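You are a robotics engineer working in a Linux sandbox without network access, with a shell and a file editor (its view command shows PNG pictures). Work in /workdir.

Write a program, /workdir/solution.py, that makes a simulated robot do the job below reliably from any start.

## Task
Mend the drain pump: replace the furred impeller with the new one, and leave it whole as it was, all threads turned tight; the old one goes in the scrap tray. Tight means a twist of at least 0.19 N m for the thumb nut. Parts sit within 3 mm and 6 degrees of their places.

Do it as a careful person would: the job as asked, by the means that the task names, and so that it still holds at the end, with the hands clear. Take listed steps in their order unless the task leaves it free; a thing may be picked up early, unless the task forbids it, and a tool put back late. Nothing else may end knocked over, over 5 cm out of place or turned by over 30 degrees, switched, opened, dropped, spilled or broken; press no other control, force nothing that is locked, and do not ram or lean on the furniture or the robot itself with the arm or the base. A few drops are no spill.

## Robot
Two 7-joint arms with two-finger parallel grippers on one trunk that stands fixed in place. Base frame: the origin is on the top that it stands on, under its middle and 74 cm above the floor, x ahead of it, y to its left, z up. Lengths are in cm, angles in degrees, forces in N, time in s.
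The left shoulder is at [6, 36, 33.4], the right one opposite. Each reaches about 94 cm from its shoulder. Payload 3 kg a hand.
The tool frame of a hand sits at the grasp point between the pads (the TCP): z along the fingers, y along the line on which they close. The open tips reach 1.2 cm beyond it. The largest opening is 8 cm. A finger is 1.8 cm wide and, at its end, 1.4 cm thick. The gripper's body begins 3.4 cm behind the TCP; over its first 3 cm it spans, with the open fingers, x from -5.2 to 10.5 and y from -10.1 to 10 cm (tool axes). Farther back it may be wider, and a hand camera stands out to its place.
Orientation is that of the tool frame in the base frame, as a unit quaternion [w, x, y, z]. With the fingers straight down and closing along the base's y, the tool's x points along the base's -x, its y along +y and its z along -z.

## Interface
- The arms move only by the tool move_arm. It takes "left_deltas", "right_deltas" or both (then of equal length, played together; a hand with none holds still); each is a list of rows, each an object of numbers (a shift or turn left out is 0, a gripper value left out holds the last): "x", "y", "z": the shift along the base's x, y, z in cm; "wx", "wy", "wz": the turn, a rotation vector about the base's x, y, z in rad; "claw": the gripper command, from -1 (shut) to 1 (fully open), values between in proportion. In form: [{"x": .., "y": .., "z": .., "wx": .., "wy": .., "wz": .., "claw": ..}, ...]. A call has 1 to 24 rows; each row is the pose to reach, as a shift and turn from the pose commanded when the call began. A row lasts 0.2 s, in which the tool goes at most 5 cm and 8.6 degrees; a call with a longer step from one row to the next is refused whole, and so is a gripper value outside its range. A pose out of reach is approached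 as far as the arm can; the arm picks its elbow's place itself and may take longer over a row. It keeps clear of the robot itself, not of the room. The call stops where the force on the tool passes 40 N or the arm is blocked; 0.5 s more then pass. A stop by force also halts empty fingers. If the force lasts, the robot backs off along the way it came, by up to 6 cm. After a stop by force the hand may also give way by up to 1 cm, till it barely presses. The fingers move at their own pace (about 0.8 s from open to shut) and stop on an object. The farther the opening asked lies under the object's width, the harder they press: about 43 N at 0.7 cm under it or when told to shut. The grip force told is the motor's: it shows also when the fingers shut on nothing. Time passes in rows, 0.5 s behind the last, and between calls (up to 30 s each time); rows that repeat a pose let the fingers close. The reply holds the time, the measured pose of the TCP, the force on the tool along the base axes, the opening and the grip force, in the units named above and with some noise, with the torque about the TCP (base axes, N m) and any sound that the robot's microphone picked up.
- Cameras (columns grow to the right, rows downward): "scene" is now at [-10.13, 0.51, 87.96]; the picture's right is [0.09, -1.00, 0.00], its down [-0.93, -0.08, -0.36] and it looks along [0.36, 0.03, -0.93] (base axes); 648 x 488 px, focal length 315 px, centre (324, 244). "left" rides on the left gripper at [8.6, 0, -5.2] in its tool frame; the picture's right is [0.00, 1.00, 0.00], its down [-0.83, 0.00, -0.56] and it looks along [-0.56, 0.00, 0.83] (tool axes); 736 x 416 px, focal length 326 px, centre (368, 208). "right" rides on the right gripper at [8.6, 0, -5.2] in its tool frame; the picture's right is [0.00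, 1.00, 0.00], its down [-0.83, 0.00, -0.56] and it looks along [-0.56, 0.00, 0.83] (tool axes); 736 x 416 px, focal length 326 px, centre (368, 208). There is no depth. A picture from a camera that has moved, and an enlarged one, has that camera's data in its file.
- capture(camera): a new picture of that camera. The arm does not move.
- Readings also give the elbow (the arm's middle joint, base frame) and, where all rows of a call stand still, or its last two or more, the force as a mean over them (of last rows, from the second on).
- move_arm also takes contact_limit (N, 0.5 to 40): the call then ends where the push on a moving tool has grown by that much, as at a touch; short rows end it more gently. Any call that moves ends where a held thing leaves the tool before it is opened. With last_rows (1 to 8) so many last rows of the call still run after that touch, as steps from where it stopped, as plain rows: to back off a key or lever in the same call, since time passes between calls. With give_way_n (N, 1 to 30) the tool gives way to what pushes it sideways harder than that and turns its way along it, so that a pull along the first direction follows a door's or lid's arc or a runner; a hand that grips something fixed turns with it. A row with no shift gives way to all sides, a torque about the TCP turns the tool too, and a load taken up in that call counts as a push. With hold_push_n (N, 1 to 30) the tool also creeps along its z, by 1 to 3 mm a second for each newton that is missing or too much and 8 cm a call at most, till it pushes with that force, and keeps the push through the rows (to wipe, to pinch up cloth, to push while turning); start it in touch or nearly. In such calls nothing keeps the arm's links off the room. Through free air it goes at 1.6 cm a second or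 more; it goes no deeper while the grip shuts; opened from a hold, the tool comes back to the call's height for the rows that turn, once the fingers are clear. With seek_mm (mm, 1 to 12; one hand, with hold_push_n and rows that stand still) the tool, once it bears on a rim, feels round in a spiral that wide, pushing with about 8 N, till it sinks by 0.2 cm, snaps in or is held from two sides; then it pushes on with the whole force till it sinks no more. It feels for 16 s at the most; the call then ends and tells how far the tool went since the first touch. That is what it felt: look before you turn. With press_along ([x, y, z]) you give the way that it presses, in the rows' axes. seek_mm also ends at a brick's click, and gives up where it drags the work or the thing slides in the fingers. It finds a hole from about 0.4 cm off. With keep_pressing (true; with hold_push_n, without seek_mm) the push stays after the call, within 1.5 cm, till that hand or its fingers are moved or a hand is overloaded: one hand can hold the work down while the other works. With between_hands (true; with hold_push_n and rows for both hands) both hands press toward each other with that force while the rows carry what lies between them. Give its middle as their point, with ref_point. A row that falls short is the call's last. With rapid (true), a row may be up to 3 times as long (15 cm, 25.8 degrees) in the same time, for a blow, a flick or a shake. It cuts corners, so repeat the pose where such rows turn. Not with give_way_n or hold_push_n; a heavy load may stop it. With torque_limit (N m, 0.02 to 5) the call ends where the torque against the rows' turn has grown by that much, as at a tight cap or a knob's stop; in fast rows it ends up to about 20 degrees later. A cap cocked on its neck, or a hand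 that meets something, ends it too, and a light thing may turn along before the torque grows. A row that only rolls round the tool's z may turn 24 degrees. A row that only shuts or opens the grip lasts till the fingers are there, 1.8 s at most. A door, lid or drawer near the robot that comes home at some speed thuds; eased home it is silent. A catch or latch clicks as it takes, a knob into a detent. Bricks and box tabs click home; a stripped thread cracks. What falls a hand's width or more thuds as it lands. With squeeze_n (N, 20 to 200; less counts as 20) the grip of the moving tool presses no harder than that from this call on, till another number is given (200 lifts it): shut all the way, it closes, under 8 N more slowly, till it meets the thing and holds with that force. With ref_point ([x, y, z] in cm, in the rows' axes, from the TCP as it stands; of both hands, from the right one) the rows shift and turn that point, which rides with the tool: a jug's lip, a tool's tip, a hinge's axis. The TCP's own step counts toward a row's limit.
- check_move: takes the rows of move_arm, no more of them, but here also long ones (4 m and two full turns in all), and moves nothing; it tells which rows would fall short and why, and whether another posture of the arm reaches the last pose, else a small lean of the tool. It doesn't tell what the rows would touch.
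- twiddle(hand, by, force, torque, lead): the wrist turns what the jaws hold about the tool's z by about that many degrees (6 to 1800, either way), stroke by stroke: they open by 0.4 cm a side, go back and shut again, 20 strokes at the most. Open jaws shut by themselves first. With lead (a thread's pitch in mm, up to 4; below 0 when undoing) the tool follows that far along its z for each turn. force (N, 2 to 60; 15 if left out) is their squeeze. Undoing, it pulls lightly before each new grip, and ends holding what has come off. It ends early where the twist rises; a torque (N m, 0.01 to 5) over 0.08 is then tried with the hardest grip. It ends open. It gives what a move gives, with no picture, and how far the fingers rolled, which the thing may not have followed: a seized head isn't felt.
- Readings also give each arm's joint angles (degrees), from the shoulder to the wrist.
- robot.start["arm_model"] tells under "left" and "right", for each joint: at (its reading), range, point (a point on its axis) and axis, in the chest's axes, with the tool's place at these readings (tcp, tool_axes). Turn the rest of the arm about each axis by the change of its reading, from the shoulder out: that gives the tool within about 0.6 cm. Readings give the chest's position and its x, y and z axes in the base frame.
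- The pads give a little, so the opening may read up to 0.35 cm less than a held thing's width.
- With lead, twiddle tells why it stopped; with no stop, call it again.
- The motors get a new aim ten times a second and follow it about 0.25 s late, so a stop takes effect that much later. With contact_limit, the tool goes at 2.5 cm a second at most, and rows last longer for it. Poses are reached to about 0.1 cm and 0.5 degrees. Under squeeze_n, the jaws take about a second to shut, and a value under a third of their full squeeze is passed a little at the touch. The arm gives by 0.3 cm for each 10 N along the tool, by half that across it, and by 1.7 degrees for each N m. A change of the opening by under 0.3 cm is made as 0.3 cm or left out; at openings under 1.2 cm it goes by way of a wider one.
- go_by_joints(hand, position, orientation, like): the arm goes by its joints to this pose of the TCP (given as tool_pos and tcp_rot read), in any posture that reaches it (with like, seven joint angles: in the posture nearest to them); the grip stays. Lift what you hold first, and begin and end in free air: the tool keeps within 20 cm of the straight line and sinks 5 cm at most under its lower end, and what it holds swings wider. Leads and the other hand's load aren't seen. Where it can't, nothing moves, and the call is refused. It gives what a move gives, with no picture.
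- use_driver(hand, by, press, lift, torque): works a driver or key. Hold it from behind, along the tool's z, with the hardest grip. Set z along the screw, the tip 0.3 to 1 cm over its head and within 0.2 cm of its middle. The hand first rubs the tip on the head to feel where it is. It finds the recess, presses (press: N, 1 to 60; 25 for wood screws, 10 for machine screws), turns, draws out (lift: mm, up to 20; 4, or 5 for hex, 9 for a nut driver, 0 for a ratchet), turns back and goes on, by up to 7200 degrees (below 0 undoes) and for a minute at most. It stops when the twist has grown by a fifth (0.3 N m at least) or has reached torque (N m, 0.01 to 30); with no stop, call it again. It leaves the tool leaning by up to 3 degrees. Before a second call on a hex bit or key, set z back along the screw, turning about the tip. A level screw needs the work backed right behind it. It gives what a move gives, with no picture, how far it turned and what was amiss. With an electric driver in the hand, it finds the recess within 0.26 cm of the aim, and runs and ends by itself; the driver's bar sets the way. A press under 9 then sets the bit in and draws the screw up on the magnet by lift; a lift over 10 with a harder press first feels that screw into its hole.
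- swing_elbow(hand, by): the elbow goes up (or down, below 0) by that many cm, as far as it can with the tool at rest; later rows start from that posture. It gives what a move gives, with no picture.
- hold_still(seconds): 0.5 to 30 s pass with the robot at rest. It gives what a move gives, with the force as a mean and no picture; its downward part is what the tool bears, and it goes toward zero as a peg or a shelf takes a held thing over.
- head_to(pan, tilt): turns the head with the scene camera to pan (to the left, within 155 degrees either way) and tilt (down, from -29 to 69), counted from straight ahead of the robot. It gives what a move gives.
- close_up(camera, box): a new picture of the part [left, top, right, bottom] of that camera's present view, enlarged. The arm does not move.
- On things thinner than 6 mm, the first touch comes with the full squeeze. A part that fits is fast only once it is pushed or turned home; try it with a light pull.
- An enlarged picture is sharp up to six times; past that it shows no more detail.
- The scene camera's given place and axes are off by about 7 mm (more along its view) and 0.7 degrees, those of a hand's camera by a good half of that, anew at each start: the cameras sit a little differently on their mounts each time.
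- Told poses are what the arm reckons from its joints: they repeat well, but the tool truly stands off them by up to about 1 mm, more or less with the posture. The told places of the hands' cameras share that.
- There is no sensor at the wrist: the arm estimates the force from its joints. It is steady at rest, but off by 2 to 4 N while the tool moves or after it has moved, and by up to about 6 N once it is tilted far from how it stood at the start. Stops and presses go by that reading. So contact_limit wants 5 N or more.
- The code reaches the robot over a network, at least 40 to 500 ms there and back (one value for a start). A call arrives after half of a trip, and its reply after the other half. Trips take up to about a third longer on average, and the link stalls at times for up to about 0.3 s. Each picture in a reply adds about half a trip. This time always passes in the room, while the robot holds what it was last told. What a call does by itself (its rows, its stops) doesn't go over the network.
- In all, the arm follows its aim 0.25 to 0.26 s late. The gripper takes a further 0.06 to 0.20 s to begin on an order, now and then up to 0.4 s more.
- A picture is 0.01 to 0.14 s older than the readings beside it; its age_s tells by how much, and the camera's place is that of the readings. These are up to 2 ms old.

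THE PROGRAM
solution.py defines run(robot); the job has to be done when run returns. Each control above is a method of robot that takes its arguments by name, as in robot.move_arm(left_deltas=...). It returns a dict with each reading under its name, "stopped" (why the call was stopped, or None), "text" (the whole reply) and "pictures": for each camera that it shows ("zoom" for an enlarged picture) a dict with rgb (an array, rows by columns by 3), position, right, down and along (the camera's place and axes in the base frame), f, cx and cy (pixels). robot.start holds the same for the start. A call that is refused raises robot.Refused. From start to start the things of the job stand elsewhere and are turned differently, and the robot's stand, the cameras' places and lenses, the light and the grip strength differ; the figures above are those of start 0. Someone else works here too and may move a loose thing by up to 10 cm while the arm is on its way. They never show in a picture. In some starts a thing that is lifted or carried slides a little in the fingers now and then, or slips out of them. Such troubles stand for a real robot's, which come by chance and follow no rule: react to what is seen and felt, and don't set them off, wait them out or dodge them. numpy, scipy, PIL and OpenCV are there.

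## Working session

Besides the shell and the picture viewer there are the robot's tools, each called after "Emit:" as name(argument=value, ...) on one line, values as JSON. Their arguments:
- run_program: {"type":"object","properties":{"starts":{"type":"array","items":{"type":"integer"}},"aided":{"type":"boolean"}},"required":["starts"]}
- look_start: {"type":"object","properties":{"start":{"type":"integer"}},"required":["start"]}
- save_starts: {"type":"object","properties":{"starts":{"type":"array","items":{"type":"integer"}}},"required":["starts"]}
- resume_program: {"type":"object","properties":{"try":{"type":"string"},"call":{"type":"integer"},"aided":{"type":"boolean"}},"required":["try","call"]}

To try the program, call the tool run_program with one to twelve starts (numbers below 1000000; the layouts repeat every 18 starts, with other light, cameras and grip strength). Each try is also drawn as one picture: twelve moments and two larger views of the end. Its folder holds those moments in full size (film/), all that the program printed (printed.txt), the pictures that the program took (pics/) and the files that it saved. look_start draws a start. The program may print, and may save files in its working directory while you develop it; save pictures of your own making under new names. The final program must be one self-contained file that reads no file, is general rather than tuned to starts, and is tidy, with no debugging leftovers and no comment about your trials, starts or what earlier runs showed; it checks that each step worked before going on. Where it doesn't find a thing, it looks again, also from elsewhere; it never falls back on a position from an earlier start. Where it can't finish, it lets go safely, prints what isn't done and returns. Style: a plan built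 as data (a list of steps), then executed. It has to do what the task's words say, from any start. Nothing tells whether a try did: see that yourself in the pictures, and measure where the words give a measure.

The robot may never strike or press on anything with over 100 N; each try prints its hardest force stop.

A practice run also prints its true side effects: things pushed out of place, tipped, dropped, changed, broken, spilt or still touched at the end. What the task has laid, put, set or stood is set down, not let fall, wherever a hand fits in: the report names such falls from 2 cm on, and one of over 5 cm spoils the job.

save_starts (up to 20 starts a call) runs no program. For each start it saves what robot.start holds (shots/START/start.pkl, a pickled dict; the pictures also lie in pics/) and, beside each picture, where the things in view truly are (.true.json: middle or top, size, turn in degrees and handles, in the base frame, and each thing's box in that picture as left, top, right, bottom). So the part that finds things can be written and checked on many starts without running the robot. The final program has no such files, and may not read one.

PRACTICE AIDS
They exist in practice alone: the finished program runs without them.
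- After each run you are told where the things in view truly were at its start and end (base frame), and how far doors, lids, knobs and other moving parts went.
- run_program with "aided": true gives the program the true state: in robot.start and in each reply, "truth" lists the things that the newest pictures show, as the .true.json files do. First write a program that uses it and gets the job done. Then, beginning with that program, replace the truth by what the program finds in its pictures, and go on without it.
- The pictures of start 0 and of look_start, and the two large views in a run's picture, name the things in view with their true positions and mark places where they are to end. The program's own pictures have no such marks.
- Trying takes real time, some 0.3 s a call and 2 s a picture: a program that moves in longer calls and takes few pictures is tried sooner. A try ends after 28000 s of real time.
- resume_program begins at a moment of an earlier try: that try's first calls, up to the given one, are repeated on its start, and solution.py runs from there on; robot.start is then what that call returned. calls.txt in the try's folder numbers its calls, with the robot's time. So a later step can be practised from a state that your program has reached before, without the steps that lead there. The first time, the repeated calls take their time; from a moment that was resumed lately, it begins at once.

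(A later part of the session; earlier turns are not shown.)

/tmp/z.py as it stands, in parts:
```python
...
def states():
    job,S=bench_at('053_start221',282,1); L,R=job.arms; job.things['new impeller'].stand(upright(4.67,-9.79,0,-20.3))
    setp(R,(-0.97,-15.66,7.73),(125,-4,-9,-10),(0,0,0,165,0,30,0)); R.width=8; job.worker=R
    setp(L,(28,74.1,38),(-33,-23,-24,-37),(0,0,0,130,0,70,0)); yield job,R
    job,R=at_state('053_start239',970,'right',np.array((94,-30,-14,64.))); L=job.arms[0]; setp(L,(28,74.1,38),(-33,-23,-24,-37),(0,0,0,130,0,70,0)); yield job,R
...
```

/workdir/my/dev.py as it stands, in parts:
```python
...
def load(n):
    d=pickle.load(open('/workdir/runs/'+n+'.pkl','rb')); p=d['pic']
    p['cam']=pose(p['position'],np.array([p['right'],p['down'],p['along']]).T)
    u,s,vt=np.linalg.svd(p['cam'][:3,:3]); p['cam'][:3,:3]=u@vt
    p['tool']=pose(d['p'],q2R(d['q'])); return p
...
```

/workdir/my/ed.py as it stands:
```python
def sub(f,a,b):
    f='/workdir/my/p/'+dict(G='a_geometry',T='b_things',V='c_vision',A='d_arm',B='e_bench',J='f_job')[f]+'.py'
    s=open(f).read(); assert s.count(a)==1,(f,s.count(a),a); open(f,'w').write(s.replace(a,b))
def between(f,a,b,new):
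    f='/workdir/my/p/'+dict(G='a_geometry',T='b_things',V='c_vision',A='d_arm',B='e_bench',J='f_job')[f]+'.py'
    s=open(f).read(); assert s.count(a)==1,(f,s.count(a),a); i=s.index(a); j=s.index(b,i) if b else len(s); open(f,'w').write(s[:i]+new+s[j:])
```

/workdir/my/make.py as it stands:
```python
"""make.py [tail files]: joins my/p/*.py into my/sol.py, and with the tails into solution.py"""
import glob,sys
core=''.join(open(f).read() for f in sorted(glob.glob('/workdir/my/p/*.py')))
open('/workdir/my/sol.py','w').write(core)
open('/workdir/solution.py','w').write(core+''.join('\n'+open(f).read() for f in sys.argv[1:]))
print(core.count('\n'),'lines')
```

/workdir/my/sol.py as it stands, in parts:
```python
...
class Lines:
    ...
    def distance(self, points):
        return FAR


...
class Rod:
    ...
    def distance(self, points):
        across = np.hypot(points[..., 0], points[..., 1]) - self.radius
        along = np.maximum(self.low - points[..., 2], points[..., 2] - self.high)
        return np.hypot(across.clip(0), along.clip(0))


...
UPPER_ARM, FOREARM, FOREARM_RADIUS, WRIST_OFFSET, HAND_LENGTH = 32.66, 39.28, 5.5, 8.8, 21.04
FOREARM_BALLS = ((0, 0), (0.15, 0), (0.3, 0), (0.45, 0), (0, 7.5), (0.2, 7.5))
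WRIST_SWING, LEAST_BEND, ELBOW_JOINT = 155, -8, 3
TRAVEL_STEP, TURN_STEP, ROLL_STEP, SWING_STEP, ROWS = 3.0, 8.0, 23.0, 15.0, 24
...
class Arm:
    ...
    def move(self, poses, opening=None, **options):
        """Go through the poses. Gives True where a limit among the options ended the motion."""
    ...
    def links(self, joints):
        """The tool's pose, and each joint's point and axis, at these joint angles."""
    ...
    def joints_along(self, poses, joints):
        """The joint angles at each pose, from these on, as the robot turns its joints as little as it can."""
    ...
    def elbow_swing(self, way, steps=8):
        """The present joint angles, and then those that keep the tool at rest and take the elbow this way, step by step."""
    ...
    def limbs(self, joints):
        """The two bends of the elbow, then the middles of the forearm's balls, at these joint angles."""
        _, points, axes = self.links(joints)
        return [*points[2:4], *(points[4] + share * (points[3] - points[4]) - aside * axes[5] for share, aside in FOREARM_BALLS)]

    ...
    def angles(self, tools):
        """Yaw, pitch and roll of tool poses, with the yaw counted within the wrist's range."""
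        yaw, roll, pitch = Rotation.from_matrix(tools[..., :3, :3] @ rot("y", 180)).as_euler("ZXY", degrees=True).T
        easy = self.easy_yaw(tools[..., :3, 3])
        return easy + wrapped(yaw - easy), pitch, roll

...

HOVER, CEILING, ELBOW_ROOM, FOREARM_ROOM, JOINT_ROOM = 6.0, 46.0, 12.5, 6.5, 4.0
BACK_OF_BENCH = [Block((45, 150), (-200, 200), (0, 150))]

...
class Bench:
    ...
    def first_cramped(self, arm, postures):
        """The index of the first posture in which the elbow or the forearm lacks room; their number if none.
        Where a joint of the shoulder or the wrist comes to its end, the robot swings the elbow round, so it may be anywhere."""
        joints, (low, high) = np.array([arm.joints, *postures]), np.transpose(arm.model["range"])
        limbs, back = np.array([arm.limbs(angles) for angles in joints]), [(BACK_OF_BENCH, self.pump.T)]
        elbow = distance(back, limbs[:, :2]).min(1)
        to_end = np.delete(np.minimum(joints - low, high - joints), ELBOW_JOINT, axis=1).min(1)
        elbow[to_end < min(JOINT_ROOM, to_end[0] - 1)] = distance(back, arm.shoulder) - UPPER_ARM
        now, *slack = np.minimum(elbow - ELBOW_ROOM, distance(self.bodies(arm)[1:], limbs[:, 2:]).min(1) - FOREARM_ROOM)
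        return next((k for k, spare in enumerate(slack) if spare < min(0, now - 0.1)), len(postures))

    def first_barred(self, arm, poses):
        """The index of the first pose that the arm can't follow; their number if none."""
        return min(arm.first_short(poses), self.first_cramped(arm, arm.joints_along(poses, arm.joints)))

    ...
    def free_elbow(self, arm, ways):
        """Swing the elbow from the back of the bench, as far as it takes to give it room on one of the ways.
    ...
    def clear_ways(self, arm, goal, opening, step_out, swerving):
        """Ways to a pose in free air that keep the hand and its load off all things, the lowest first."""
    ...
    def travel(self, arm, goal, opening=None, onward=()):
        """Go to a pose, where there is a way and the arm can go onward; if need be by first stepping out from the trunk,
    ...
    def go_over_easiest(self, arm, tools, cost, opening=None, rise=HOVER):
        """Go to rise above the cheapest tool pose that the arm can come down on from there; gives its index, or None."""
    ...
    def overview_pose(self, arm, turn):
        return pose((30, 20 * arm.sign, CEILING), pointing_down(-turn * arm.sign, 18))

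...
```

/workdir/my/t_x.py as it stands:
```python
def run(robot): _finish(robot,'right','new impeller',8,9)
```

```bash
cd /workdir && grep -v "best_fit\|sweep" runs/054_start221/log.txt | awk '!/ ck /||c++<6' | cut -c1-250 | head -90
```

```text
[64 629s]   POSTURE go_by_joints right [115.  -4.   2. 171. -24.  42. -11.] [-0.99, -15.68, 7.69] [113.8, -3.9, 3.2, 170.8, -24.0, 41.6, -10.9] [3.09, -30.6, 65.5] None chest axes: [[1.0, 0.0, 0.0], [0.0, 1.0, 0.0], [0.0, 0.0, 1.0]]
[65 630s]   POSTURE go_by_joints right [105.  -4.  13. 171. -23.  41. -12.] [-0.98, -15.66, 7.7] [104.3, -4.0, 13.0, 170.9, -22.8, 41.3, -11.7] [2.8, -30.91, 65.5] None chest axes: [[1.0, 0.0, 0.0], [0.0, 1.0, 0.0], [0.0, 0.0, 1.0]]
[66 632s]   POSTURE go_by_joints right [ 94.  -4.  24. 171. -21.  41. -13.] [-0.98, -15.66, 7.69] [94.3, -4.3, 23.6, 170.9, -21.6, 41.0, -12.6] [2.31, -31.11, 65.51] None chest axes: [[1.0, 0.0, 0.0], [0.0, 1.0, 0.0], [0.0, 0.0, 1.0]]
[67 633s]   POSTURE go_by_joints right [ 84.  -5.  34. 171. -20.  41. -14.] [-0.97, -15.67, 7.7] [87.1, -4.6, 31.2, 171.0, -20.4, 40.7, -13.4] [2.0, -31.31, 65.51] None chest axes: [[1.0, 0.0, 0.0], [0.0, 1.0, 0.0], [0.0, 0.0, 1.0]]
[68 634s]   POSTURE go_by_joints right [ 74.  -6.  45. 171. -18.  40. -15.] [-0.98, -15.68, 7.69] [73.9, -5.6, 45.4, 171.2, -17.7, 40.2, -15.3] [1.1, -31.8, 65.39] None chest axes: [[1.0, 0.0, 0.0], [0.0, 1.0, 0.0], [0.0, 0.0, 1.0]]
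[69 635s]   POSTURE go_by_joints right [ 65.  -7.  56. 171. -14.  40. -18.] [-0.97, -15.67, 7.69] [65.2, -6.8, 55.0, 171.3, -15.0, 39.8, -17.2] [0.29, -32.29, 65.29] None chest axes: [[1.0, 0.0, 0.0], [0.0, 1.0, 0.0], [0.0, 0.0, 1.0]]
[71 639s]   mv r 9  [7.12, -10.71, 23.17] F [0.5, 0.7, -2.5] Tz -0.17 w 7.95 g 0.0 j [120, -47, -27, -32] e 60  
[72 639s]   pic
[81 645s]   mv r 18  [18.44, -8.8, 22.55] F [1.3, 0.1, 0.0] Tz -0.01 w 7.95 g 0.1 j [108, -46, -42, -60] e 60 row 9 (right hand): the arm was blocked (forearm on something outside); the commanded pose is now t ['the right forearm leant on something, 
[81 645s] !!!! TROUBLE the right arm was stopped: stopped in row 9 (right hand): the arm was blocked (forearm on something outside); the commanded pose is now the measured one
[82 646s]   mv r 1  [18.43, -8.8, 22.54] F [1.26, 0.15, -0.08] Tz -0.01 w 7.95 g 0.0 j [108, -46, -42, -60] e 60  ['hardest press of base, trunk or arm so far: 48 N']
[83 647s]   mv r 1 {'contact_limit': 15} [18.42, -8.81, 23.05] F [0.6, -0.1, -2.8] Tz -0.25 w 7.95 g 0.1 j [108, -47, -41, -60] e 60  ['hardest press of base, trunk or arm so far: 48 N']
[84 648s]   POSTURE swing_elbow right 0 [18.41, -8.8, 23.05] [83.2, -38.9, -15.3, 169.6, -26.2, 51.1, -75.1] [6.51, -49.8, 63.0] None stops so far: 1
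[103 654s]   POSTURE go_by_joints right [ 75. -38.  -6. 170. -19.  49. -80.] [18.42, -8.81, 23.04] [75.3, -38.1, -6.2, 170.1, -19.2, 49.1, -80.2] [3.49, -48.8, 63.3] None stops so far: 1
[104 655s]   POSTURE go_by_joints right [ 68. -38.   3. 170. -12.  48. -86.] [18.43, -8.8, 23.05] [67.8, -38.0, 2.5, 170.4, -12.2, 47.8, -85.3] [0.8, -47.88, 63.41] None stops so far: 1
[106 658s]   mv r 6  [7.08, -10.67, 23.12] F [1.6, 1.0, 1.6] Tz -0.14 w 7.95 g 0.0 j [79, -45, 18, -58] e 61  ['hardest press of base, trunk or arm so far: 48 N']
[107 658s]   pic
[109 662s]   mv r 13  [13.6, -0.64, 19.16] F [0.5, 1.7, -1.3] Tz 0.11 w 7.95 g 0.0 j [94, -12, -20, -153] e 66  ['hardest press of base, trunk or arm so far: 48 N']
[110 662s]   pic
[112 668s]   mv r 24  [8.48, -7.51, 23.02] F [0.8, 1.9, -1.6] Tz 0.12 w 7.95 g 0.0 j [60, -27, 19, 18] e 65  ['hardest press of base, trunk or arm so far: 48 N']
[113 670s]   mv r 5  [7.57, -8.68, 23.11] F [1.9, 1.4, -0.8] Tz 0.11 w 7.95 g 0.0 j [57, -32, 15, 36] e 64  ['hardest press of base, trunk or arm so far: 48 N']
[114 670s]   pic
[114 670s] see_fallen new impeller reach15 0.83 (5.02 -9.85 -0.00 y49.7 l0.0) TRUE [] cpu16.4
[116 692s]   mv r 24  [16.47, -6.77, 17.33] F [0.1, -0.6, -1.9] Tz -0.05 w 7.95 g 0.2 j [86, -23, -22, -125] e 65  ['hardest press of base, trunk or arm so far: 48 N']
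[117 693s]   mv r 2  [16.88, -6.74, 17.09] F [1.5, 0.3, -1.1] Tz 0.1 w 7.95 g 0.0 j [87, -21, -24, -134] e 66  ['hardest press of base, trunk or arm so far: 48 N']
[118 693s]   pic
[120 696s]   mv r 8  [11.08, 0.81, 17.11] F [1.7, -0.5, -0.5] Tz -0.1 w 7.95 g 0.0 j [100, -7, -20, -162] e 66  ['hardest press of base, trunk or arm so far: 48 N']
[121 696s]   pic
[123 702s]   mv r 24  [8.72, -6.36, 26.18] F [1.5, -0.7, -1.8] Tz 0.0 w 7.95 g 0.0 j [67, -30, 16, -1] e 65  ['hardest press of base, trunk or arm so far: 48 N']
[124 705s]   mv r 10  [7.79, -9.09, 21.02] F [-1.0, 1.2, 0.8] Tz 0.28 w 7.95 g 0.1 j [57, -30, 15, 34] e 65  ['hardest press of base, trunk or arm so far: 48 N']
[125 705s]   pic
[125 705s] see_fallen new impeller reach3 0.76 (5.04 -9.83 -0.00 y49.4 l0.0) TRUE [] cpu10.8
[125 705s] note_lie new impeller (5.04 -9.83 0.00 y-10.6 l0.0) on None cpu0.0
[125 705s] ==== press_on new impeller
[127 722s]   mv r 14  [29.96, -20.06, 46.07] F [-0.3, -0.3, -0.7] Tz -0.04 w 7.95 g 0.0 j [58, -42, -10, -40] e 62  ['hardest press of base, trunk or arm so far: 48 N']
[128 722s]   ck left hand would fall short: row 20, 21, 22, 23, 24 (row 20: the arm would meet the other arm; short by 2.9 cm and 0.0 degrees; another posture of the arm reaches the last pose)
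[129 722s]   ck left hand would fall short: row 20, 21, 22, 23, 24 (row 20: the arm would meet the other arm; short by 3.7 cm and 0.0 degrees; another posture of the arm reaches the last pose)
[130 722s]   ck left hand would fall short: row 16, 17, 18, 19, 20, 21, 22, 23, 24 (row 16: the arm would meet the other arm; short by 5.1 cm and 20.0 degrees; another posture of the arm reaches the last pose)
[131 722s]   ck left hand would fall short: row 16, 17, 18, 19, 20, 21, 22, 23, 24 (row 16: the arm would meet the other arm; short by 4.8 cm and 19.0 degrees; another posture of the arm reaches the last pose)
[132 722s]   ck left hand would fall short: row 17, 18, 19, 20 (row 17: the arm would meet the other arm; short by 4.4 cm and 17.0 degrees; another posture of the arm reaches the last pose)
[133 722s]   ck left hand would fall short: row 16, 17, 18, 19, 20, 21, 22, 23, 24 (row 16: the arm would meet the other arm; short by 0.3 cm and 1.0 degrees; another posture of the arm reaches the last pose)
[138 733s]   mv l 24  [10.39, 9.75, 38.9] F [1.8, -1.3, -0.5] Tz 0.13 w 2.9 g 0.1 j [0, -71, 49, -36] e 49  ['hardest press of base, trunk or arm so far: 48 N']
[139 738s]   mv l 17  [5.05, -9.82, 8.85] F [2.4, 1.3, -1.3] Tz 0.28 w 2.9 g 0.0 j [59, 29, 32, 15] e 58  ['hardest press of base, trunk or arm so far: 48 N']
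[139 738s] go_over new impeller ('left', 0, array([-86.,  30.,   0.]), 0) cpu4.7
[139 738s] go_over new impeller ('left', 0, array([-86.,  30.,   0.]), 0) cpu4.8
[140 738s]   pic
[140 738s] see_loose new impeller True (5.06 -9.87 -0.00 y-10.2 l0.0) cpu1.1
[141 742s]   mv l 7 {'contact_limit': 8.0} [4.99, -9.88, 5.71] F [1.7, -1.2, 1.1] Tz 0.17 w 2.9 g 0.0 j [60, 33, 30, 16] e 56  ['hardest press of base, trunk or arm so far: 48 N']
[142 745s]   mv l 14 {'contact_limit': 8.0} [5.13, -9.89, 2.96] F [0.9, -0.9, -0.2] Tz 0.22 w 2.9 g 0.1 j [61, 36, 29, 17] e 55  ['hardest press of base, trunk or arm so far: 48 N']
[143 745s]   pic
[144 747s]   mv l 1 {'squeeze_n': 200} [5.14, -9.9, 2.97] F [0.88, -0.78, -0.08] Tz 0.21 w 1.39 g 51.2 j [61, 36, 29, 17] e 55  ['hardest press of base, trunk or arm so far: 48 N']
[145 749s]   mv l 5 {'contact_limit': 38} [5.14, -9.9, 5.52] F [0.6, 0.1, -1.4] Tz 0.1 w 1.39 g 51.0 j [60, 33, 30, 16] e 56  ['hardest press of base, trunk or arm so far: 48 N']
[146 750s]   mv l 3  [5.06, -9.85, 9.0] F [2.1, -0.2, -0.4] Tz 0.18 w 1.39 g 51.2 j [59, 28, 32, 15] e 58  ['hardest press of base, trunk or arm so far: 48 N']
[146 750s] bring_over new impeller pump None cpu0.0
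[150 761s]   mv l 24  [48.7, 30.24, 15.02] F [1.5, -1.9, 0.9] Tz 0.19 w 1.39 g 51.2 j [10, -1, -2, -62] e 65  ['hardest press of base, trunk or arm so far: 48 N']
[151 762s]   mv l 2  [48.72, 30.23, 8.99] F [0.2, 1.1, -0.1] Tz 0.03 w 1.39 g 50.9 j [10, 10, -2, -46] e 63  ['hardest press of base, trunk or arm so far: 48 N']
[152 762s]   pic
[152 762s] check_hold new impeller askew=True (-1.56 -0.03 2.54 y102.5 l150.9) cpu3.0
[152 762s] bring_over new impeller None ('(48.73 30.21 0.00 y-60.0 l0.0)', array([-136.,   29.,    1.])) cpu6.9
[153 768s]   mv l 8 {'contact_limit': 6} [48.82, 30.27, 5.67] F [0.7, -0.6, 1.3] Tz 0.16 w 1.39 g 51.4 j [13, 17, -6, -36] e 61  ['hardest press of base, trunk or arm so far: 48 N']
[154 772s]   mv l 19 {'contact_limit': 6} [48.88, 30.22, 2.9] F [0.1, -0.7, 1.1] Tz 0.09 w 1.38 g 50.9 j [13, 22, -6, -30] e 59 row 17 (left hand): the force on the tool changed by as much as was asked; the commanded pose now l ['hardest press of bas
[155 773s]   mv l 1  [48.79, 30.29, 2.9] F [-0.7, -0.73, 0.66] Tz 0.08 w 2.98 g 0.1 j [13, 22, -6, -30] e 60  ['hardest press of base, trunk or arm so far: 48 N']
[156 775s]   mv l 5  [48.79, 30.26, 8.89] F [1.7, 0.1, -1.6] Tz 0.16 w 2.98 g 0.1 j [13, 11, -6, -46] e 63  ['hardest press of base, trunk or arm so far: 48 N']
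[158 779s]   mv l 13  [44.86, 36.9, 21.78] F [1.5, -1.2, 1.0] Tz 0.16 w 7.98 g 0.0 j [7, -17, -9, -58] e 66  ['hardest press of base, trunk or arm so far: 48 N']
[159 779s]   pic
[161 784s]   mv l 17  [44.84, 23.6, 21.77] F [1.7, 0.5, 0.3] Tz 0.06 w 7.98 g 0.1 j [-1, -14, 20, 72] e 66  ['hardest press of base, trunk or arm so far: 48 N']
[162 784s]   pic
[164 790s]   mv l 24  [53.8, 30.43, 21.87] F [0.8, -1.0, 0.9] Tz 0.12 w 7.98 g 0.0 j [6, -2, 0, -112] e 65  ['hardest press of base, trunk or arm so far: 48 N']
[165 792s]   mv l 7  [56.14, 32.18, 21.9] F [-0.4, -1.5, 1.1] Tz 0.24 w 7.98 g 0.1 j [5, 2, -1, -160] e 65  ['hardest press of base, trunk or arm so far: 48 N']
[166 792s]   pic
[166 792s] see_fallen new impeller reach15 0.92 (48.75 30.19 -0.02 y-59.9 l0.0) TRUE [] cpu1.7
[168 799s]   mv l 16  [48.3, 31.03, 9.75] F [1.5, -2.2, 2.7] Tz 0.18 w 7.98 g 0.0 j [11, 8, -4, -54] e 64  ['hardest press of base, trunk or arm so far: 48 N']
[169 799s]   pic
[171 804s]   mv l 18  [48.28, 29.39, 9.72] F [1.2, 0.6, 1.9] Tz 0.14 w 7.98 g 0.1 j [27, 9, -17, 64] e 63  ['hardest press of base, trunk or arm so far: 48 N']
[172 804s]   pic
[174 810s]   mv l 24  [49.35, 30.19, 9.81] F [0.3, 0.1, 0.8] Tz 0.11 w 7.98 g 0.0 j [0, 9, 7, -108] e 63  ['hardest press of base, trunk or arm so far: 48 N']
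[175 812s]   mv l 7  [49.61, 30.43, 9.77] F [0.1, -1.6, -0.1] Tz 0.17 w 7.98 g 0.0 j [-4, 10, 10, -154] e 63  ['hardest press of base, trunk or arm so far: 48 N']
[176 812s]   pic
[176 812s] see_fallen new impeller reach3 0.93 (48.75 30.21 -0.02 y-59.7 l0.0) TRUE [] cpu2.1
[176 812s] note_lie new impeller (48.75 30.21 0.00 y-59.7 l0.0) on None cpu0.0
[178 818s]   mv l 8  [48.75, 30.18, 8.7] F [-0.7, -0.1, 1.6] Tz 0.13 w 2.94 g 0.1 j [3, 11, 4, -111] e 63  ['hardest press of base, trunk or arm so far: 48 N']
[178 818s] go_over new impeller ('left', 0, array([-120.,    0.,    0.]), 0) cpu0.2
[179 818s]   pic
[179 818s] see_loose new impeller True (48.76 30.20 -0.00 y-59.7 l0.0) cpu1.2
[180 822s]   mv l 8 {'contact_limit': 8.0} [48.8, 30.16, 5.32] F [1.5, -1.4, 3.0] Tz 0.22 w 2.94 g 0.0 j [3, 17, 4, -110] e 61  ['hardest press of base, trunk or arm so far: 48 N']
[181 826s]   mv l 14 {'contact_limit': 8.0} [48.77, 30.2, 2.67] F [0.6, -0.5, -0.3] Tz 0.22 w 2.94 g 0.0 j [5, 22, 2, -108] e 60  ['hardest press of base, trunk or arm so far: 48 N']
[182 826s]   pic
[183 827s]   mv l 1 {'squeeze_n': 200} [48.77, 30.2, 2.69] F [0.51, -0.5, -0.27] Tz 0.22 w 1.38 g 51.5 j [5, 22, 2, -108] e 60  ['hardest press of base, trunk or arm so far: 48 N']
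[184 829s]   mv l 5 {'contact_limit': 38} [48.73, 30.21, 5.18] F [0.3, -0.6, -0.6] Tz 0.09 w 1.38 g 50.8 j [4, 17, 3, -108] e 61  ['hardest press of base, trunk or arm so far: 48 N']
[185 830s]   mv l 3  [48.78, 30.22, 8.72] F [0.3, -0.4, -0.1] Tz 0.2 w 1.38 g 51.4 j [3, 11, 4, -109] e 63  ['hardest press of base, trunk or arm so far: 48 N']
```

```bash
cd /workdir && cat > /tmp/w3.py <<'E'
import sys; sys.path.insert(0,'/workdir/my'); sys.path.insert(0,'/tmp')
from z import *
job,R=next(states())
R.joints=np.array([65.2,-6.8,55.0,171.3,-15.0,39.8,-17.2]); R.T=R.aim=R.links(R.joints)[0]
goal=pickle.load(open('runs/054_start221/st072.pkl','rb'))['tool']; print(goal[:3,3],np.round(R.angles(goal)),np.round(R.angles(R.T)))
back=[(BACK_OF_BENCH,job.pump.T)]
for way in itertools.islice(job.clear_ways(R,goal,8,0,False),3):
    print(len(way),job.first_barred(R,way))
    for T,j in zip(way,R.joints_along(way,R.joints)): print('  ',T[:3,3].round(),j.round(),distance(back,np.array(R.limbs(j))[:2]).round(1))
E
python3 /tmp/w3.py; grep -n "^\[7[0-9] \|^\[8[01] " runs/054_start221/log.txt | cut -c1-420; cat my/ik.py | head -40
```

```text
[  7.12 -10.71  23.17] [150.  15.  -0.] [150.  30.  -0.]
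9 9
   [ -1. -16.   8.] [ 65.  -7.  55. 171. -15.  40. -17.] [25.1 33. ]
   [  0. -15.  10.] [ 72. -16.  49. 173.  -3.  41. -29.] [22.3 30.3]
   [  1. -14.  12.] [ 76. -24.  44. 175.   2.  44. -37.] [19.8 27.5]
   [  3. -14.  14.] [ 78. -30.  38. 175.   4.  48. -43.] [17.7 25. ]
   [  4. -13.  17.] [ 79. -35.  34. 175.   5.  51. -49.] [16.1 23. ]
   [  5. -12.  19.] [ 79. -40.  29. 175.   5.  54. -53.] [15.1 21.5]
   [  6. -11.  21.] [ 78. -44.  26. 174.   4.  57. -57.] [14.6 20.5]
   [  7. -11.  23.] [ 77. -46.  22. 172.   3.  60. -61.] [14.4 19.8]
   [  7. -11.  23.] [ 77. -46.  22. 172.   3.  60. -61.] [14.5 19.8]
8 8
   [ -1. -16.  11.] [ 75. -18.  51. 172.  -0.  46. -29.] [21.5 29.5]
   [  0. -15.  13.] [ 78. -25.  45. 174.   3.  48. -36.] [19.1 26.8]
   [  2. -14.  15.] [ 80. -31.  40. 175.   5.  51. -42.] [17.  24.5]
   [  3. -13.  17.] [ 80. -36.  35. 175.   5.  53. -48.] [15.6 22.6]
   [  4. -12.  19.] [ 79. -41.  30. 175.   5.  56. -52.] [14.8 21.2]
   [  6. -12.  21.] [ 78. -44.  26. 174.   4.  58. -57.] [14.4 20.4]
   [  7. -11.  23.] [ 76. -46.  22. 172.   4.  60. -61.] [14.5 19.9]
   [  7. -11.  23.] [ 76. -46.  22. 172.   4.  60. -61.] [14.5 19.9]
8 8
   [ -1. -16.  11.] [ 75. -18.  51. 172.  -0.  46. -29.] [21.5 29.5]
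   [ -1. -16.  14.] [ 81. -26.  46. 172.   5.  54. -34.] [18.2 26. ]
   [  1. -15.  16.] [ 82. -32.  41. 173.   6.  55. -40.] [16.3 23.7]
   [  2. -14.  18.] [ 82. -37.  36. 174.   6.  56. -46.] [15. 22.]
   [  4. -13.  19.] [ 80. -41.  31. 174.   5.  58. -51.] [14.3 20.8]
   [  6. -12.  21.] [ 79. -44.  26. 173.   4.  59. -56.] [14.1 20.1]
   [  7. -11.  23.] [ 77. -46.  22. 172.   3.  60. -61.] [14.4 19.8]
   [  7. -11.  23.] [ 77. -46.  22. 172.   3.  60. -61.] [14.4 19.8]
7:[71 639s]   mv r 9  [7.12, -10.71, 23.17] F [0.5, 0.7, -2.5] Tz -0.17 w 7.95 g 0.0 j [120, -47, -27, -32] e 60  
8:[72 639s]   pic
9:[81 645s]   mv r 18  [18.44, -8.8, 22.55] F [1.3, 0.1, 0.0] Tz -0.01 w 7.95 g 0.1 j [108, -46, -42, -60] e 60 row 9 (right hand): the arm was blocked (forearm on something outside); the commanded pose is now t ['the right forearm leant on something, up to 48 N', 'hardest press of base, trunk or arm so far: 48 N']
10:[81 645s] !!!! TROUBLE the right arm was stopped: stopped in row 9 (right hand): the arm was blocked (forearm on something outside); the commanded pose is now the measured one
from off import *
def fk(m,q):
    T=np.eye(4); P=[];A=[]
    for p,a,d in zip(np.array(m['point'])+(0,0,33.42),np.array(m['axis']),np.array(q)-m['at']):
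        P.append(apply(T,p)); A.append(T[:3,:3]@a); R=Rotation.from_rotvec(unit(a)*d,degrees=True).as_matrix(); T=T@pose(p-R@p,R)
    return T@pose(np.add(m['tcp'],(0,0,33.42)),np.array(m['tool_axes']).T),np.array(P),np.array(A)
def sim(m,q,poses,w=np.ones(7),sub=3):
    q=np.array(q,float)
    for G in poses:
        for s in range(sub):
            T,P,A=fk(m,q); J=np.c_[np.cross(A,T[:3,3]-P)/100,A].T
            e=np.r_[(G-T)[:3,3]/100,Rotation.from_matrix(G[:3,:3]@T[:3,:3].T).as_rotvec()]/(sub-s)
            q+=np.degrees(w*(np.linalg.pinv(J*w)@e))
    return q
if __name__=='__main__':
  for s in (1,3):
    model,rec=pickle.load(open(f'runs/029_start{s}/ik.pkl','rb')); m=model['left']
    for kind,q,poses,q1,e,txt in rec:
        if kind=='move':
            r=sim(m,q,poses); print(len(poses),np.round(q)[[0,1,2,6]],np.round(q1)[[0,1,2,6]],np.round(r)[[0,1,2,6]],(fk(m,r)[1][3]-e).round(1),(fk(m,q1)[1][3]-e).round(1))
```

```bash
cd /workdir && cat > /tmp/e.py <<'E'
import sys; sys.path.insert(0,'/workdir/my')
from ed import *
sub('B','HOVER, CEILING, ELBOW_ROOM, FOREARM_ROOM, JOINT_ROOM = 6.0, 46.0, 12.5, 6.5, 4.0\n','HOVER, CEILING, ELBOW_ROOM, FOREARM_ROOM = 6.0, 46.0, 12.5, 6.5\nJOINT_ROOM = (4, 4, 4, 0.4, 4, 4, 4)\n')
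sub('B','Where a joint of the shoulder or the wrist comes to its end,','Where a joint comes to its end,')
sub('B','''        to_end = np.delete(np.minimum(joints - low, high - joints), ELBOW_JOINT, axis=1).min(1)
        elbow[to_end < min(JOINT_ROOM, to_end[0] - 1)] = distance(back, arm.shoulder) - UPPER_ARM
''','''        to_end = np.minimum(joints - low, high - joints) / JOINT_ROOM
        elbow[(to_end < np.minimum(1, to_end[0] - 0.25)).any(1)] = distance(back, arm.shoulder) - UPPER_ARM
''')
sub('A','WRIST_SWING, LEAST_BEND, ELBOW_JOINT = 155, -8, 3','WRIST_SWING, LEAST_BEND = 155, -8')
E
python3 /tmp/e.py && python3 my/make.py && cat > /tmp/w4.py <<'E'
import sys; sys.path.insert(0,'/workdir/my'); sys.path.insert(0,'/tmp')
from z import *
for job,R in states():
    goals=[job.overview_pose(R,90),pickle.load(open('runs/054_start221/st072.pkl','rb'))['tool'],pickle.load(open('runs/054_start221/st110.pkl','rb'))['tool']]
    W=[[w for so,sw in ((0,False),(12,False),(0,True)) for w in itertools.islice(job.clear_ways(R,goal,R.width,so,sw),6)] for goal in goals]
    sw=R.elbow_swing(-job.pump.T[:3,0])
    for k,j in enumerate(sw):
        print(j.round(1),*[''.join('.' if job.first_cramped(R,P:=sw[:k]+R.joints_along(w,j))==len(P) else '#' for w in ways) for ways in W])
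E
python3 /tmp/w4.py
```

```text
1794 lines
[125.   -4.   -9.  170.9 -25.   41.3 -10. ] ############ ############ ############
[114.7  -4.    1.8 171.  -23.8  41.  -10.8] ############ ############ ############
[104.4  -4.1  12.6 171.1 -22.5  40.7 -11.7] ############ ############ ############
[ 94.1  -4.4  23.3 171.2 -21.1  40.4 -12.7] ############ ############ ############
[ 83.9  -4.9  34.1 171.3 -19.4  40.  -13.9] ############ ############ ############
[ 74.   -5.8  44.9 171.4 -17.1  39.6 -15.5] ############ ###.#####.## ############
[ 64.5  -7.1  55.6 171.6 -13.8  39.1 -17.8] ##.#####.### ###..####..# ############
[ 56.2  -9.4  65.9 171.7  -8.7  38.6 -21.3] ##..####..## ###..####..# ############
[ 50.1 -12.9  74.8 171.8  -1.3  38.2 -26.4] ##..####..## ###...###... ############
[ 94.2 -30.1 -13.7 172.4 -11.5  37.3  64.2] ################## ################## ##################
[ 87.  -29.6  -4.5 172.6  -3.8  36.8  59. ] ######..#.######## ################## ##################
[ 79.8 -29.6   4.9 172.6   3.9  36.8  53.8] .................. ################## ######....########
[ 72.6 -30.1  14.1 172.4  11.5  37.3  48.6] .................. ################## ..####........####
[ 65.4 -31.2  23.3 172.1  19.2  38.4  43.3] .................. ################## ....##..........##
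[ 58.2 -33.   32.4 171.6  26.7  40.2  38.1] .................. ..####........#### ..................
[ 51.2 -35.7  41.1 170.9  34.3  42.7  32.8] .................. .................. ..................
[ 44.4 -39.4  49.3 170.1  41.7  46.2  27.6] .................. .................. ..................
[ 38.  -44.5  56.7 169.2  48.9  50.9  22.5] .................. .................. ..................
```

```bash
cd /workdir && python3 my/make.py my/t_log.py my/t_res.py my/t_x.py
```

```text
1794 lines
```

Emit:
resume_program(try="053_start221", call=311)

```text
start 221: the program ran to its end; ended at 934 s after 244 calls; force stops 0; side effects: none; picture: runs/055_start221/film.png
truly, at the start (base frame, cm): new impeller middle [4.7, -9.8, 1.3], turned -49.0 degrees; pump housing middle [11.6, -1.7, 9.9], turned -135.0 degrees; clamp plate middle [12.7, -2.8, 11.6], turned -135.0 degrees; thumb nut middle [16.0, 0.4, 11.8], turned -135.0 degrees; thumb nut middle [9.5, -6.1, 11.8], turned -135.0 degrees; scrap tray top [31.9, 11.3, 0.4], turned 77.0 degrees; drain pump leaflet middle [39.5, -18.1, 13.3], turned -150.0 degrees; scrap tray middle [31.9, 11.3, 1.5], turned 77.0 degrees
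truly, at the end (base frame, cm): new impeller middle [12.8, -2.8, 9.0], turned -134.0 degrees; pump housing middle [36.9, 28.7, 2.9], turned 178.0 degrees; clamp plate middle [48.7, 15.2, 0.9], turned -60.0 degrees; thumb nut middle [30.7, -2.7, 0.7], turned -147.0 degrees; thumb nut middle [24.7, -5.8, 0.7], turned -65.0 degrees; furred impeller middle [32.3, 11.1, 1.7], turned -165.0 degrees; scrap tray top [31.9, 11.3, 0.4], turned 77.0 degrees; scrap tray middle [31.9, 11.3, 1.5], turned 77.0 degrees; drain pump leaflet middle [39.5, -18.1, 13.3], turned -150.0 degrees
done
```

```bash
cd /workdir && grep -v "best_fit\|sweep\| pic" runs/055_start221/log.txt | awk '!/ ck /||c++<3' | cut -c1-170 | sed 's/ None chest.*//' | head -50
```

```text
[64 628s]   POSTURE go_by_joints right [115.  -4.   2. 171. -24.  42. -11.] [-0.99, -15.68, 7.69] [113.8, -3.9, 3.2, 170.8, -24.0, 41.6, -10.9] [3.09, -30.6, 65.5] None c
[65 629s]   POSTURE go_by_joints right [105.  -4.  13. 171. -23.  41. -12.] [-0.98, -15.66, 7.7] [104.3, -4.0, 13.1, 170.9, -22.8, 41.3, -11.7] [2.8, -30.81, 65.5] None c
[66 630s]   POSTURE go_by_joints right [ 94.  -4.  24. 171. -21.  41. -13.] [-0.98, -15.67, 7.7] [95.8, -4.3, 22.0, 171.0, -21.7, 41.0, -12.5] [2.41, -31.11, 65.51] None 
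[67 632s]   POSTURE go_by_joints right [ 84.  -5.  34. 171. -20.  41. -14.] [-0.98, -15.68, 7.7] [88.2, -4.6, 30.0, 171.0, -20.6, 40.8, -13.3] [2.0, -31.31, 65.51] None c
[68 633s]   POSTURE go_by_joints right [ 74.  -6.  45. 171. -18.  40. -15.] [-0.96, -15.68, 7.69] [76.5, -5.4, 42.5, 171.2, -18.3, 40.3, -14.9] [1.3, -31.7, 65.39] None c
[69 634s]   POSTURE go_by_joints right [ 65.  -7.  56. 171. -14.  40. -18.] [-0.96, -15.67, 7.7] [65.6, -6.8, 54.6, 171.3, -15.0, 39.8, -17.3] [0.29, -32.29, 65.29] None 
[74 637s]   mv r 8  [7.14, -10.65, 23.11] F [-0.8, 0.0, -1.4] Tz -0.05 w 7.95 g 0.0 j [77, -46, 22, -60] e 61  
[77 642s]   mv r 14  [11.05, 1.26, 19.2] F [0.4, -1.3, -1.8] Tz 0.09 w 7.95 g 0.1 j [94, -9, -14, -162] e 66  
[80 648s]   mv r 24  [8.5, -5.95, 28.21] F [0.9, 0.8, -1.9] Tz -0.05 w 7.95 g 0.1 j [59, -33, 24, -5] e 64  
[81 651s]   mv r 10  [7.5, -8.73, 23.11] F [0.2, 0.4, -1.3] Tz 0.13 w 7.95 g 0.0 j [49, -34, 23, 32] e 64  
[82 651s] see_fallen new impeller reach15 0.84 (5.03 -9.85 -0.00 y-10.4 l0.0) TRUE [] cpu14.6
[84 672s]   mv r 24  [12.82, -2.26, 20.55] F [0.7, 0.8, 0.1] Tz -0.01 w 7.95 g 0.1 j [80, -22, -4, -124] e 66  
[85 673s]   mv r 5  [13.71, -1.09, 17.1] F [-0.9, 0.6, -1.7] Tz 0.03 w 7.95 g 0.1 j [84, -9, -9, -156] e 66  
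[88 680s]   mv r 24  [8.6, -7.98, 20.89] F [1.8, 1.4, -1.3] Tz 0.01 w 7.95 g 0.1 j [53, -26, 26, 15] e 65  
[89 682s]   mv r 5  [7.74, -9.13, 21.06] F [-0.1, 1.0, -1.0] Tz 0.17 w 7.95 g 0.0 j [50, -31, 22, 32] e 64  
[92 684s]   mv r 3  [7.72, -9.14, 20.95] F [-0.2, 1.5, -1.9] Tz 0.19 w 7.95 g 0.1 j [50, -31, 22, 31] e 64  
[93 684s] see_fallen new impeller reach3 0.87 (5.05 -9.83 -0.00 y-70.0 l0.0) TRUE [] cpu9.4
[93 684s] note_lie new impeller (5.05 -9.83 0.00 y-10.0 l0.0) on None cpu0.0
[93 684s] ==== press_on new impeller
[95 699s]   mv r 14  [30.01, -20.04, 46.09] F [-0.6, 0.2, -2.4] Tz -0.08 w 7.95 g 0.1 j [50, -41, -5, -44] e 62  
[96 699s]   ck left hand would fall short: row 20, 21, 22, 23, 24 (row 20: the arm would meet the other arm; short by 4.0 cm and 0.0 degrees; another posture of the arm r
[97 699s]   ck left hand would fall short: row 20, 21, 22, 23, 24 (row 20: the arm would meet the other arm; short by 4.7 cm and 0.0 degrees; another posture of the arm r
[98 699s]   ck left hand would fall short: row 21, 22, 23, 24 (row 21: the arm would meet the other arm; short by 3.9 cm and 0.0 degrees; another posture of the arm reach
[118 699s] go_over new impeller False cpu10.3
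[118 699s] go_over new impeller False cpu10.3
[118 699s] SHOVE new impeller (5.05 -9.83 0.00 y-10.0 l0.0)
[120 719s]   mv l 3  [28.03, 74.11, 38.06] F [-1.0, -2.5, 2.2] Tz 0.22 w 8.0 g 0.1 j [-33, -23, -24, -37] e 66  
[139 726s]   POSTURE go_by_joints right [ 39. -41.   3. 136. -11.  97. -49.] [29.98, -19.97, 45.96] [39.2, -41.3, 3.0, 136.2, -11.4, 97.3, -49.0] [-5.58, -44.9, 62.61] No
[140 728s]   POSTURE go_by_joints right [ 28. -42.  10. 136.  -7.  96. -55.] [29.99, -19.98, 46.0] [29.3, -42.1, 9.9, 136.4, -7.8, 96.3, -54.1] [-7.9, -42.2, 62.31] None 
[141 729s]   POSTURE go_by_joints right [ 18. -44.  18. 137.  -3.  96. -61.] [29.99, -19.97, 46.0] [17.6, -44.1, 17.9, 136.5, -3.2, 95.5, -60.4] [-10.4, -38.49, 61.6] Non
[142 730s]   POSTURE go_by_joints right [  7. -47.  25. 137.   1.  96. -67.] [29.99, -19.97, 46.0] [9.3, -46.3, 23.4, 136.6, 0.4, 95.4, -65.3] [-11.9, -35.6, 60.69] None 
[143 731s]   POSTURE go_by_joints right [ -3. -51.  31. 136.   6.  96. -73.] [29.98, -19.99, 45.97] [-1.2, -50.2, 29.8, 136.5, 5.3, 95.8, -72.0] [-13.59, -31.5, 59.11] No
[144 733s]   POSTURE go_by_joints right [-13. -56.  36. 136.  11.  97. -81.] [29.99, -19.98, 45.97] [-9.2, -54.2, 34.2, 136.3, 9.5, 96.6, -77.7] [-14.59, -28.0, 57.4] Non
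[148 738s]   mv r 20  [-2.04, -13.71, 7.57] F [0.8, 0.5, -0.6] Tz -0.16 w 7.95 g 0.1 j [48, -74, 100, -71] e 41  
[149 741s]   mv r 8 {'contact_limit': 8.0} [-2.05, -13.61, 4.24] F [-0.4, 1.0, -0.8] Tz -0.12 w 7.95 g 0.1 j [44, -73, 108, -72] e 40  
[150 744s]   mv r 14 {'contact_limit': 8.0} [-2.05, -13.64, 1.6] F [0.1, -1.0, -0.5] Tz -0.11 w 7.95 g 0.0 j [41, -73, 114, -73] e 39  
[151 746s]   mv r 6 {'contact_limit': 10} [-1.08, -13.92, 1.66] F [-3.5, -3.1, -0.5] Tz -0.08 w 7.9 g 0.0 j [40, -74, 114, -75] e 39 row 4 (right hand): the force on the 
[152 750s]   mv r 15 {'contact_limit': 15} [-1.93, -13.61, 7.58] F [0.3, 0.9, -0.1] Tz -0.12 w 7.95 g 0.1 j [48, -73, 100, -71] e 41  
[154 752s]   mv r 9  [7.39, -11.09, 23.15] F [0.1, 0.5, -0.8] Tz -0.23 w 7.95 g 0.1 j [38, -80, 65, -99] e 42  
[157 757s]   mv r 14  [11.15, 0.89, 19.2] F [1.6, 0.0, 0.0] Tz -0.07 w 7.95 g 0.1 j [9, -28, 72, -187] e 63  
[159 759s]   POSTURE swing_elbow right 0 [11.17, 0.89, 19.2] [23.3, -16.7, 57.6, 149.3, 22.9, 56.8, -177.6] [-1.2, -31.51, 64.89]
[161 765s]   mv r 24  [8.64, -6.38, 28.16] F [1.2, 0.3, -1.3] Tz -0.05 w 7.95 g 0.1 j [32, -46, 48, -21] e 60  
[162 768s]   mv r 10  [7.66, -9.13, 23.09] F [-0.4, -0.5, -0.7] Tz 0.1 w 7.95 g 0.1 j [21, -48, 50, 19] e 59  
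[163 768s] see_fallen new impeller reach15 0.82 (5.07 -9.89 -0.01 y47.2 l0.0) TRUE [] cpu16.8
[164 787s]   POSTURE swing_elbow right 0 [7.64, -9.14, 23.07] [54.2, -33.9, 17.7, 164.7, 35.0, 71.6, 34.4] [-2.5, -43.48, 64.0]
[166 793s]   mv r 24  [12.91, -2.38, 17.96] F [2.2, -0.5, -1.7] Tz 0.04 w 7.95 g 0.1 j [84, -18, -8, -124] e 66  
[167 795s]   mv r 5  [13.81, -1.21, 17.07] F [0.0, 1.1, -3.1] Tz 0.03 w 7.95 g 0.0 j [87, -10, -13, -156] e 66  
[170 801s]   mv r 24  [8.63, -8.04, 20.43] F [1.3, 0.8, -0.8] Tz -0.02 w 7.95 g 0.0 j [57, -25, 21, 16] e 65  
[171 803s]   mv r 5  [7.78, -9.14, 21.06] F [0.2, -0.2, -1.3] Tz 0.08 w 7.95 g 0.0 j [54, -30, 18, 32] e 65  
[174 805s]   mv r 3  [7.69, -9.2, 21.02] F [1.1, 0.3, -2.0] Tz 0.1 w 7.95 g 0.0 j [54, -31, 18, 32] e 65  
```

```bash
cd /workdir && cat > /tmp/e.py <<'E'
import sys; sys.path.insert(0,'/workdir/my')
from ed import *
between('B','    def travel(self, arm, goal','    def go_over_easiest(','''    def travel(self, arm, goal, opening=None, onward=()):
        """Go to a pose, where there is a way and the arm can go onward; if need be by first stepping out from the trunk,
        with the forearm swerving round the post, or by freeing a cornered elbow. An empty hand opens as asked on the way."""
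        barred_early = []
        for step_out, swerving in ((0, False), (12, False), (0, True)):
            for way in itertools.islice(self.clear_ways(arm, goal, max(arm.width, opening or 0), step_out, swerving), 6):
                whole = [*way, *onward]
                barred = self.first_barred(arm, whole)
                if barred == len(whole):
                    arm.move(way, opening)
                    return True
                if barred >= len(way) - 2:
                    return False
                if barred < len(way) / 2:
                    barred_early.append(whole)
        return self.free_elbow(arm, barred_early) and self.travel(arm, goal, opening, onward)

''')
E
python3 /tmp/e.py && python3 my/make.py my/t_log.py
```

```text
1796 lines
```

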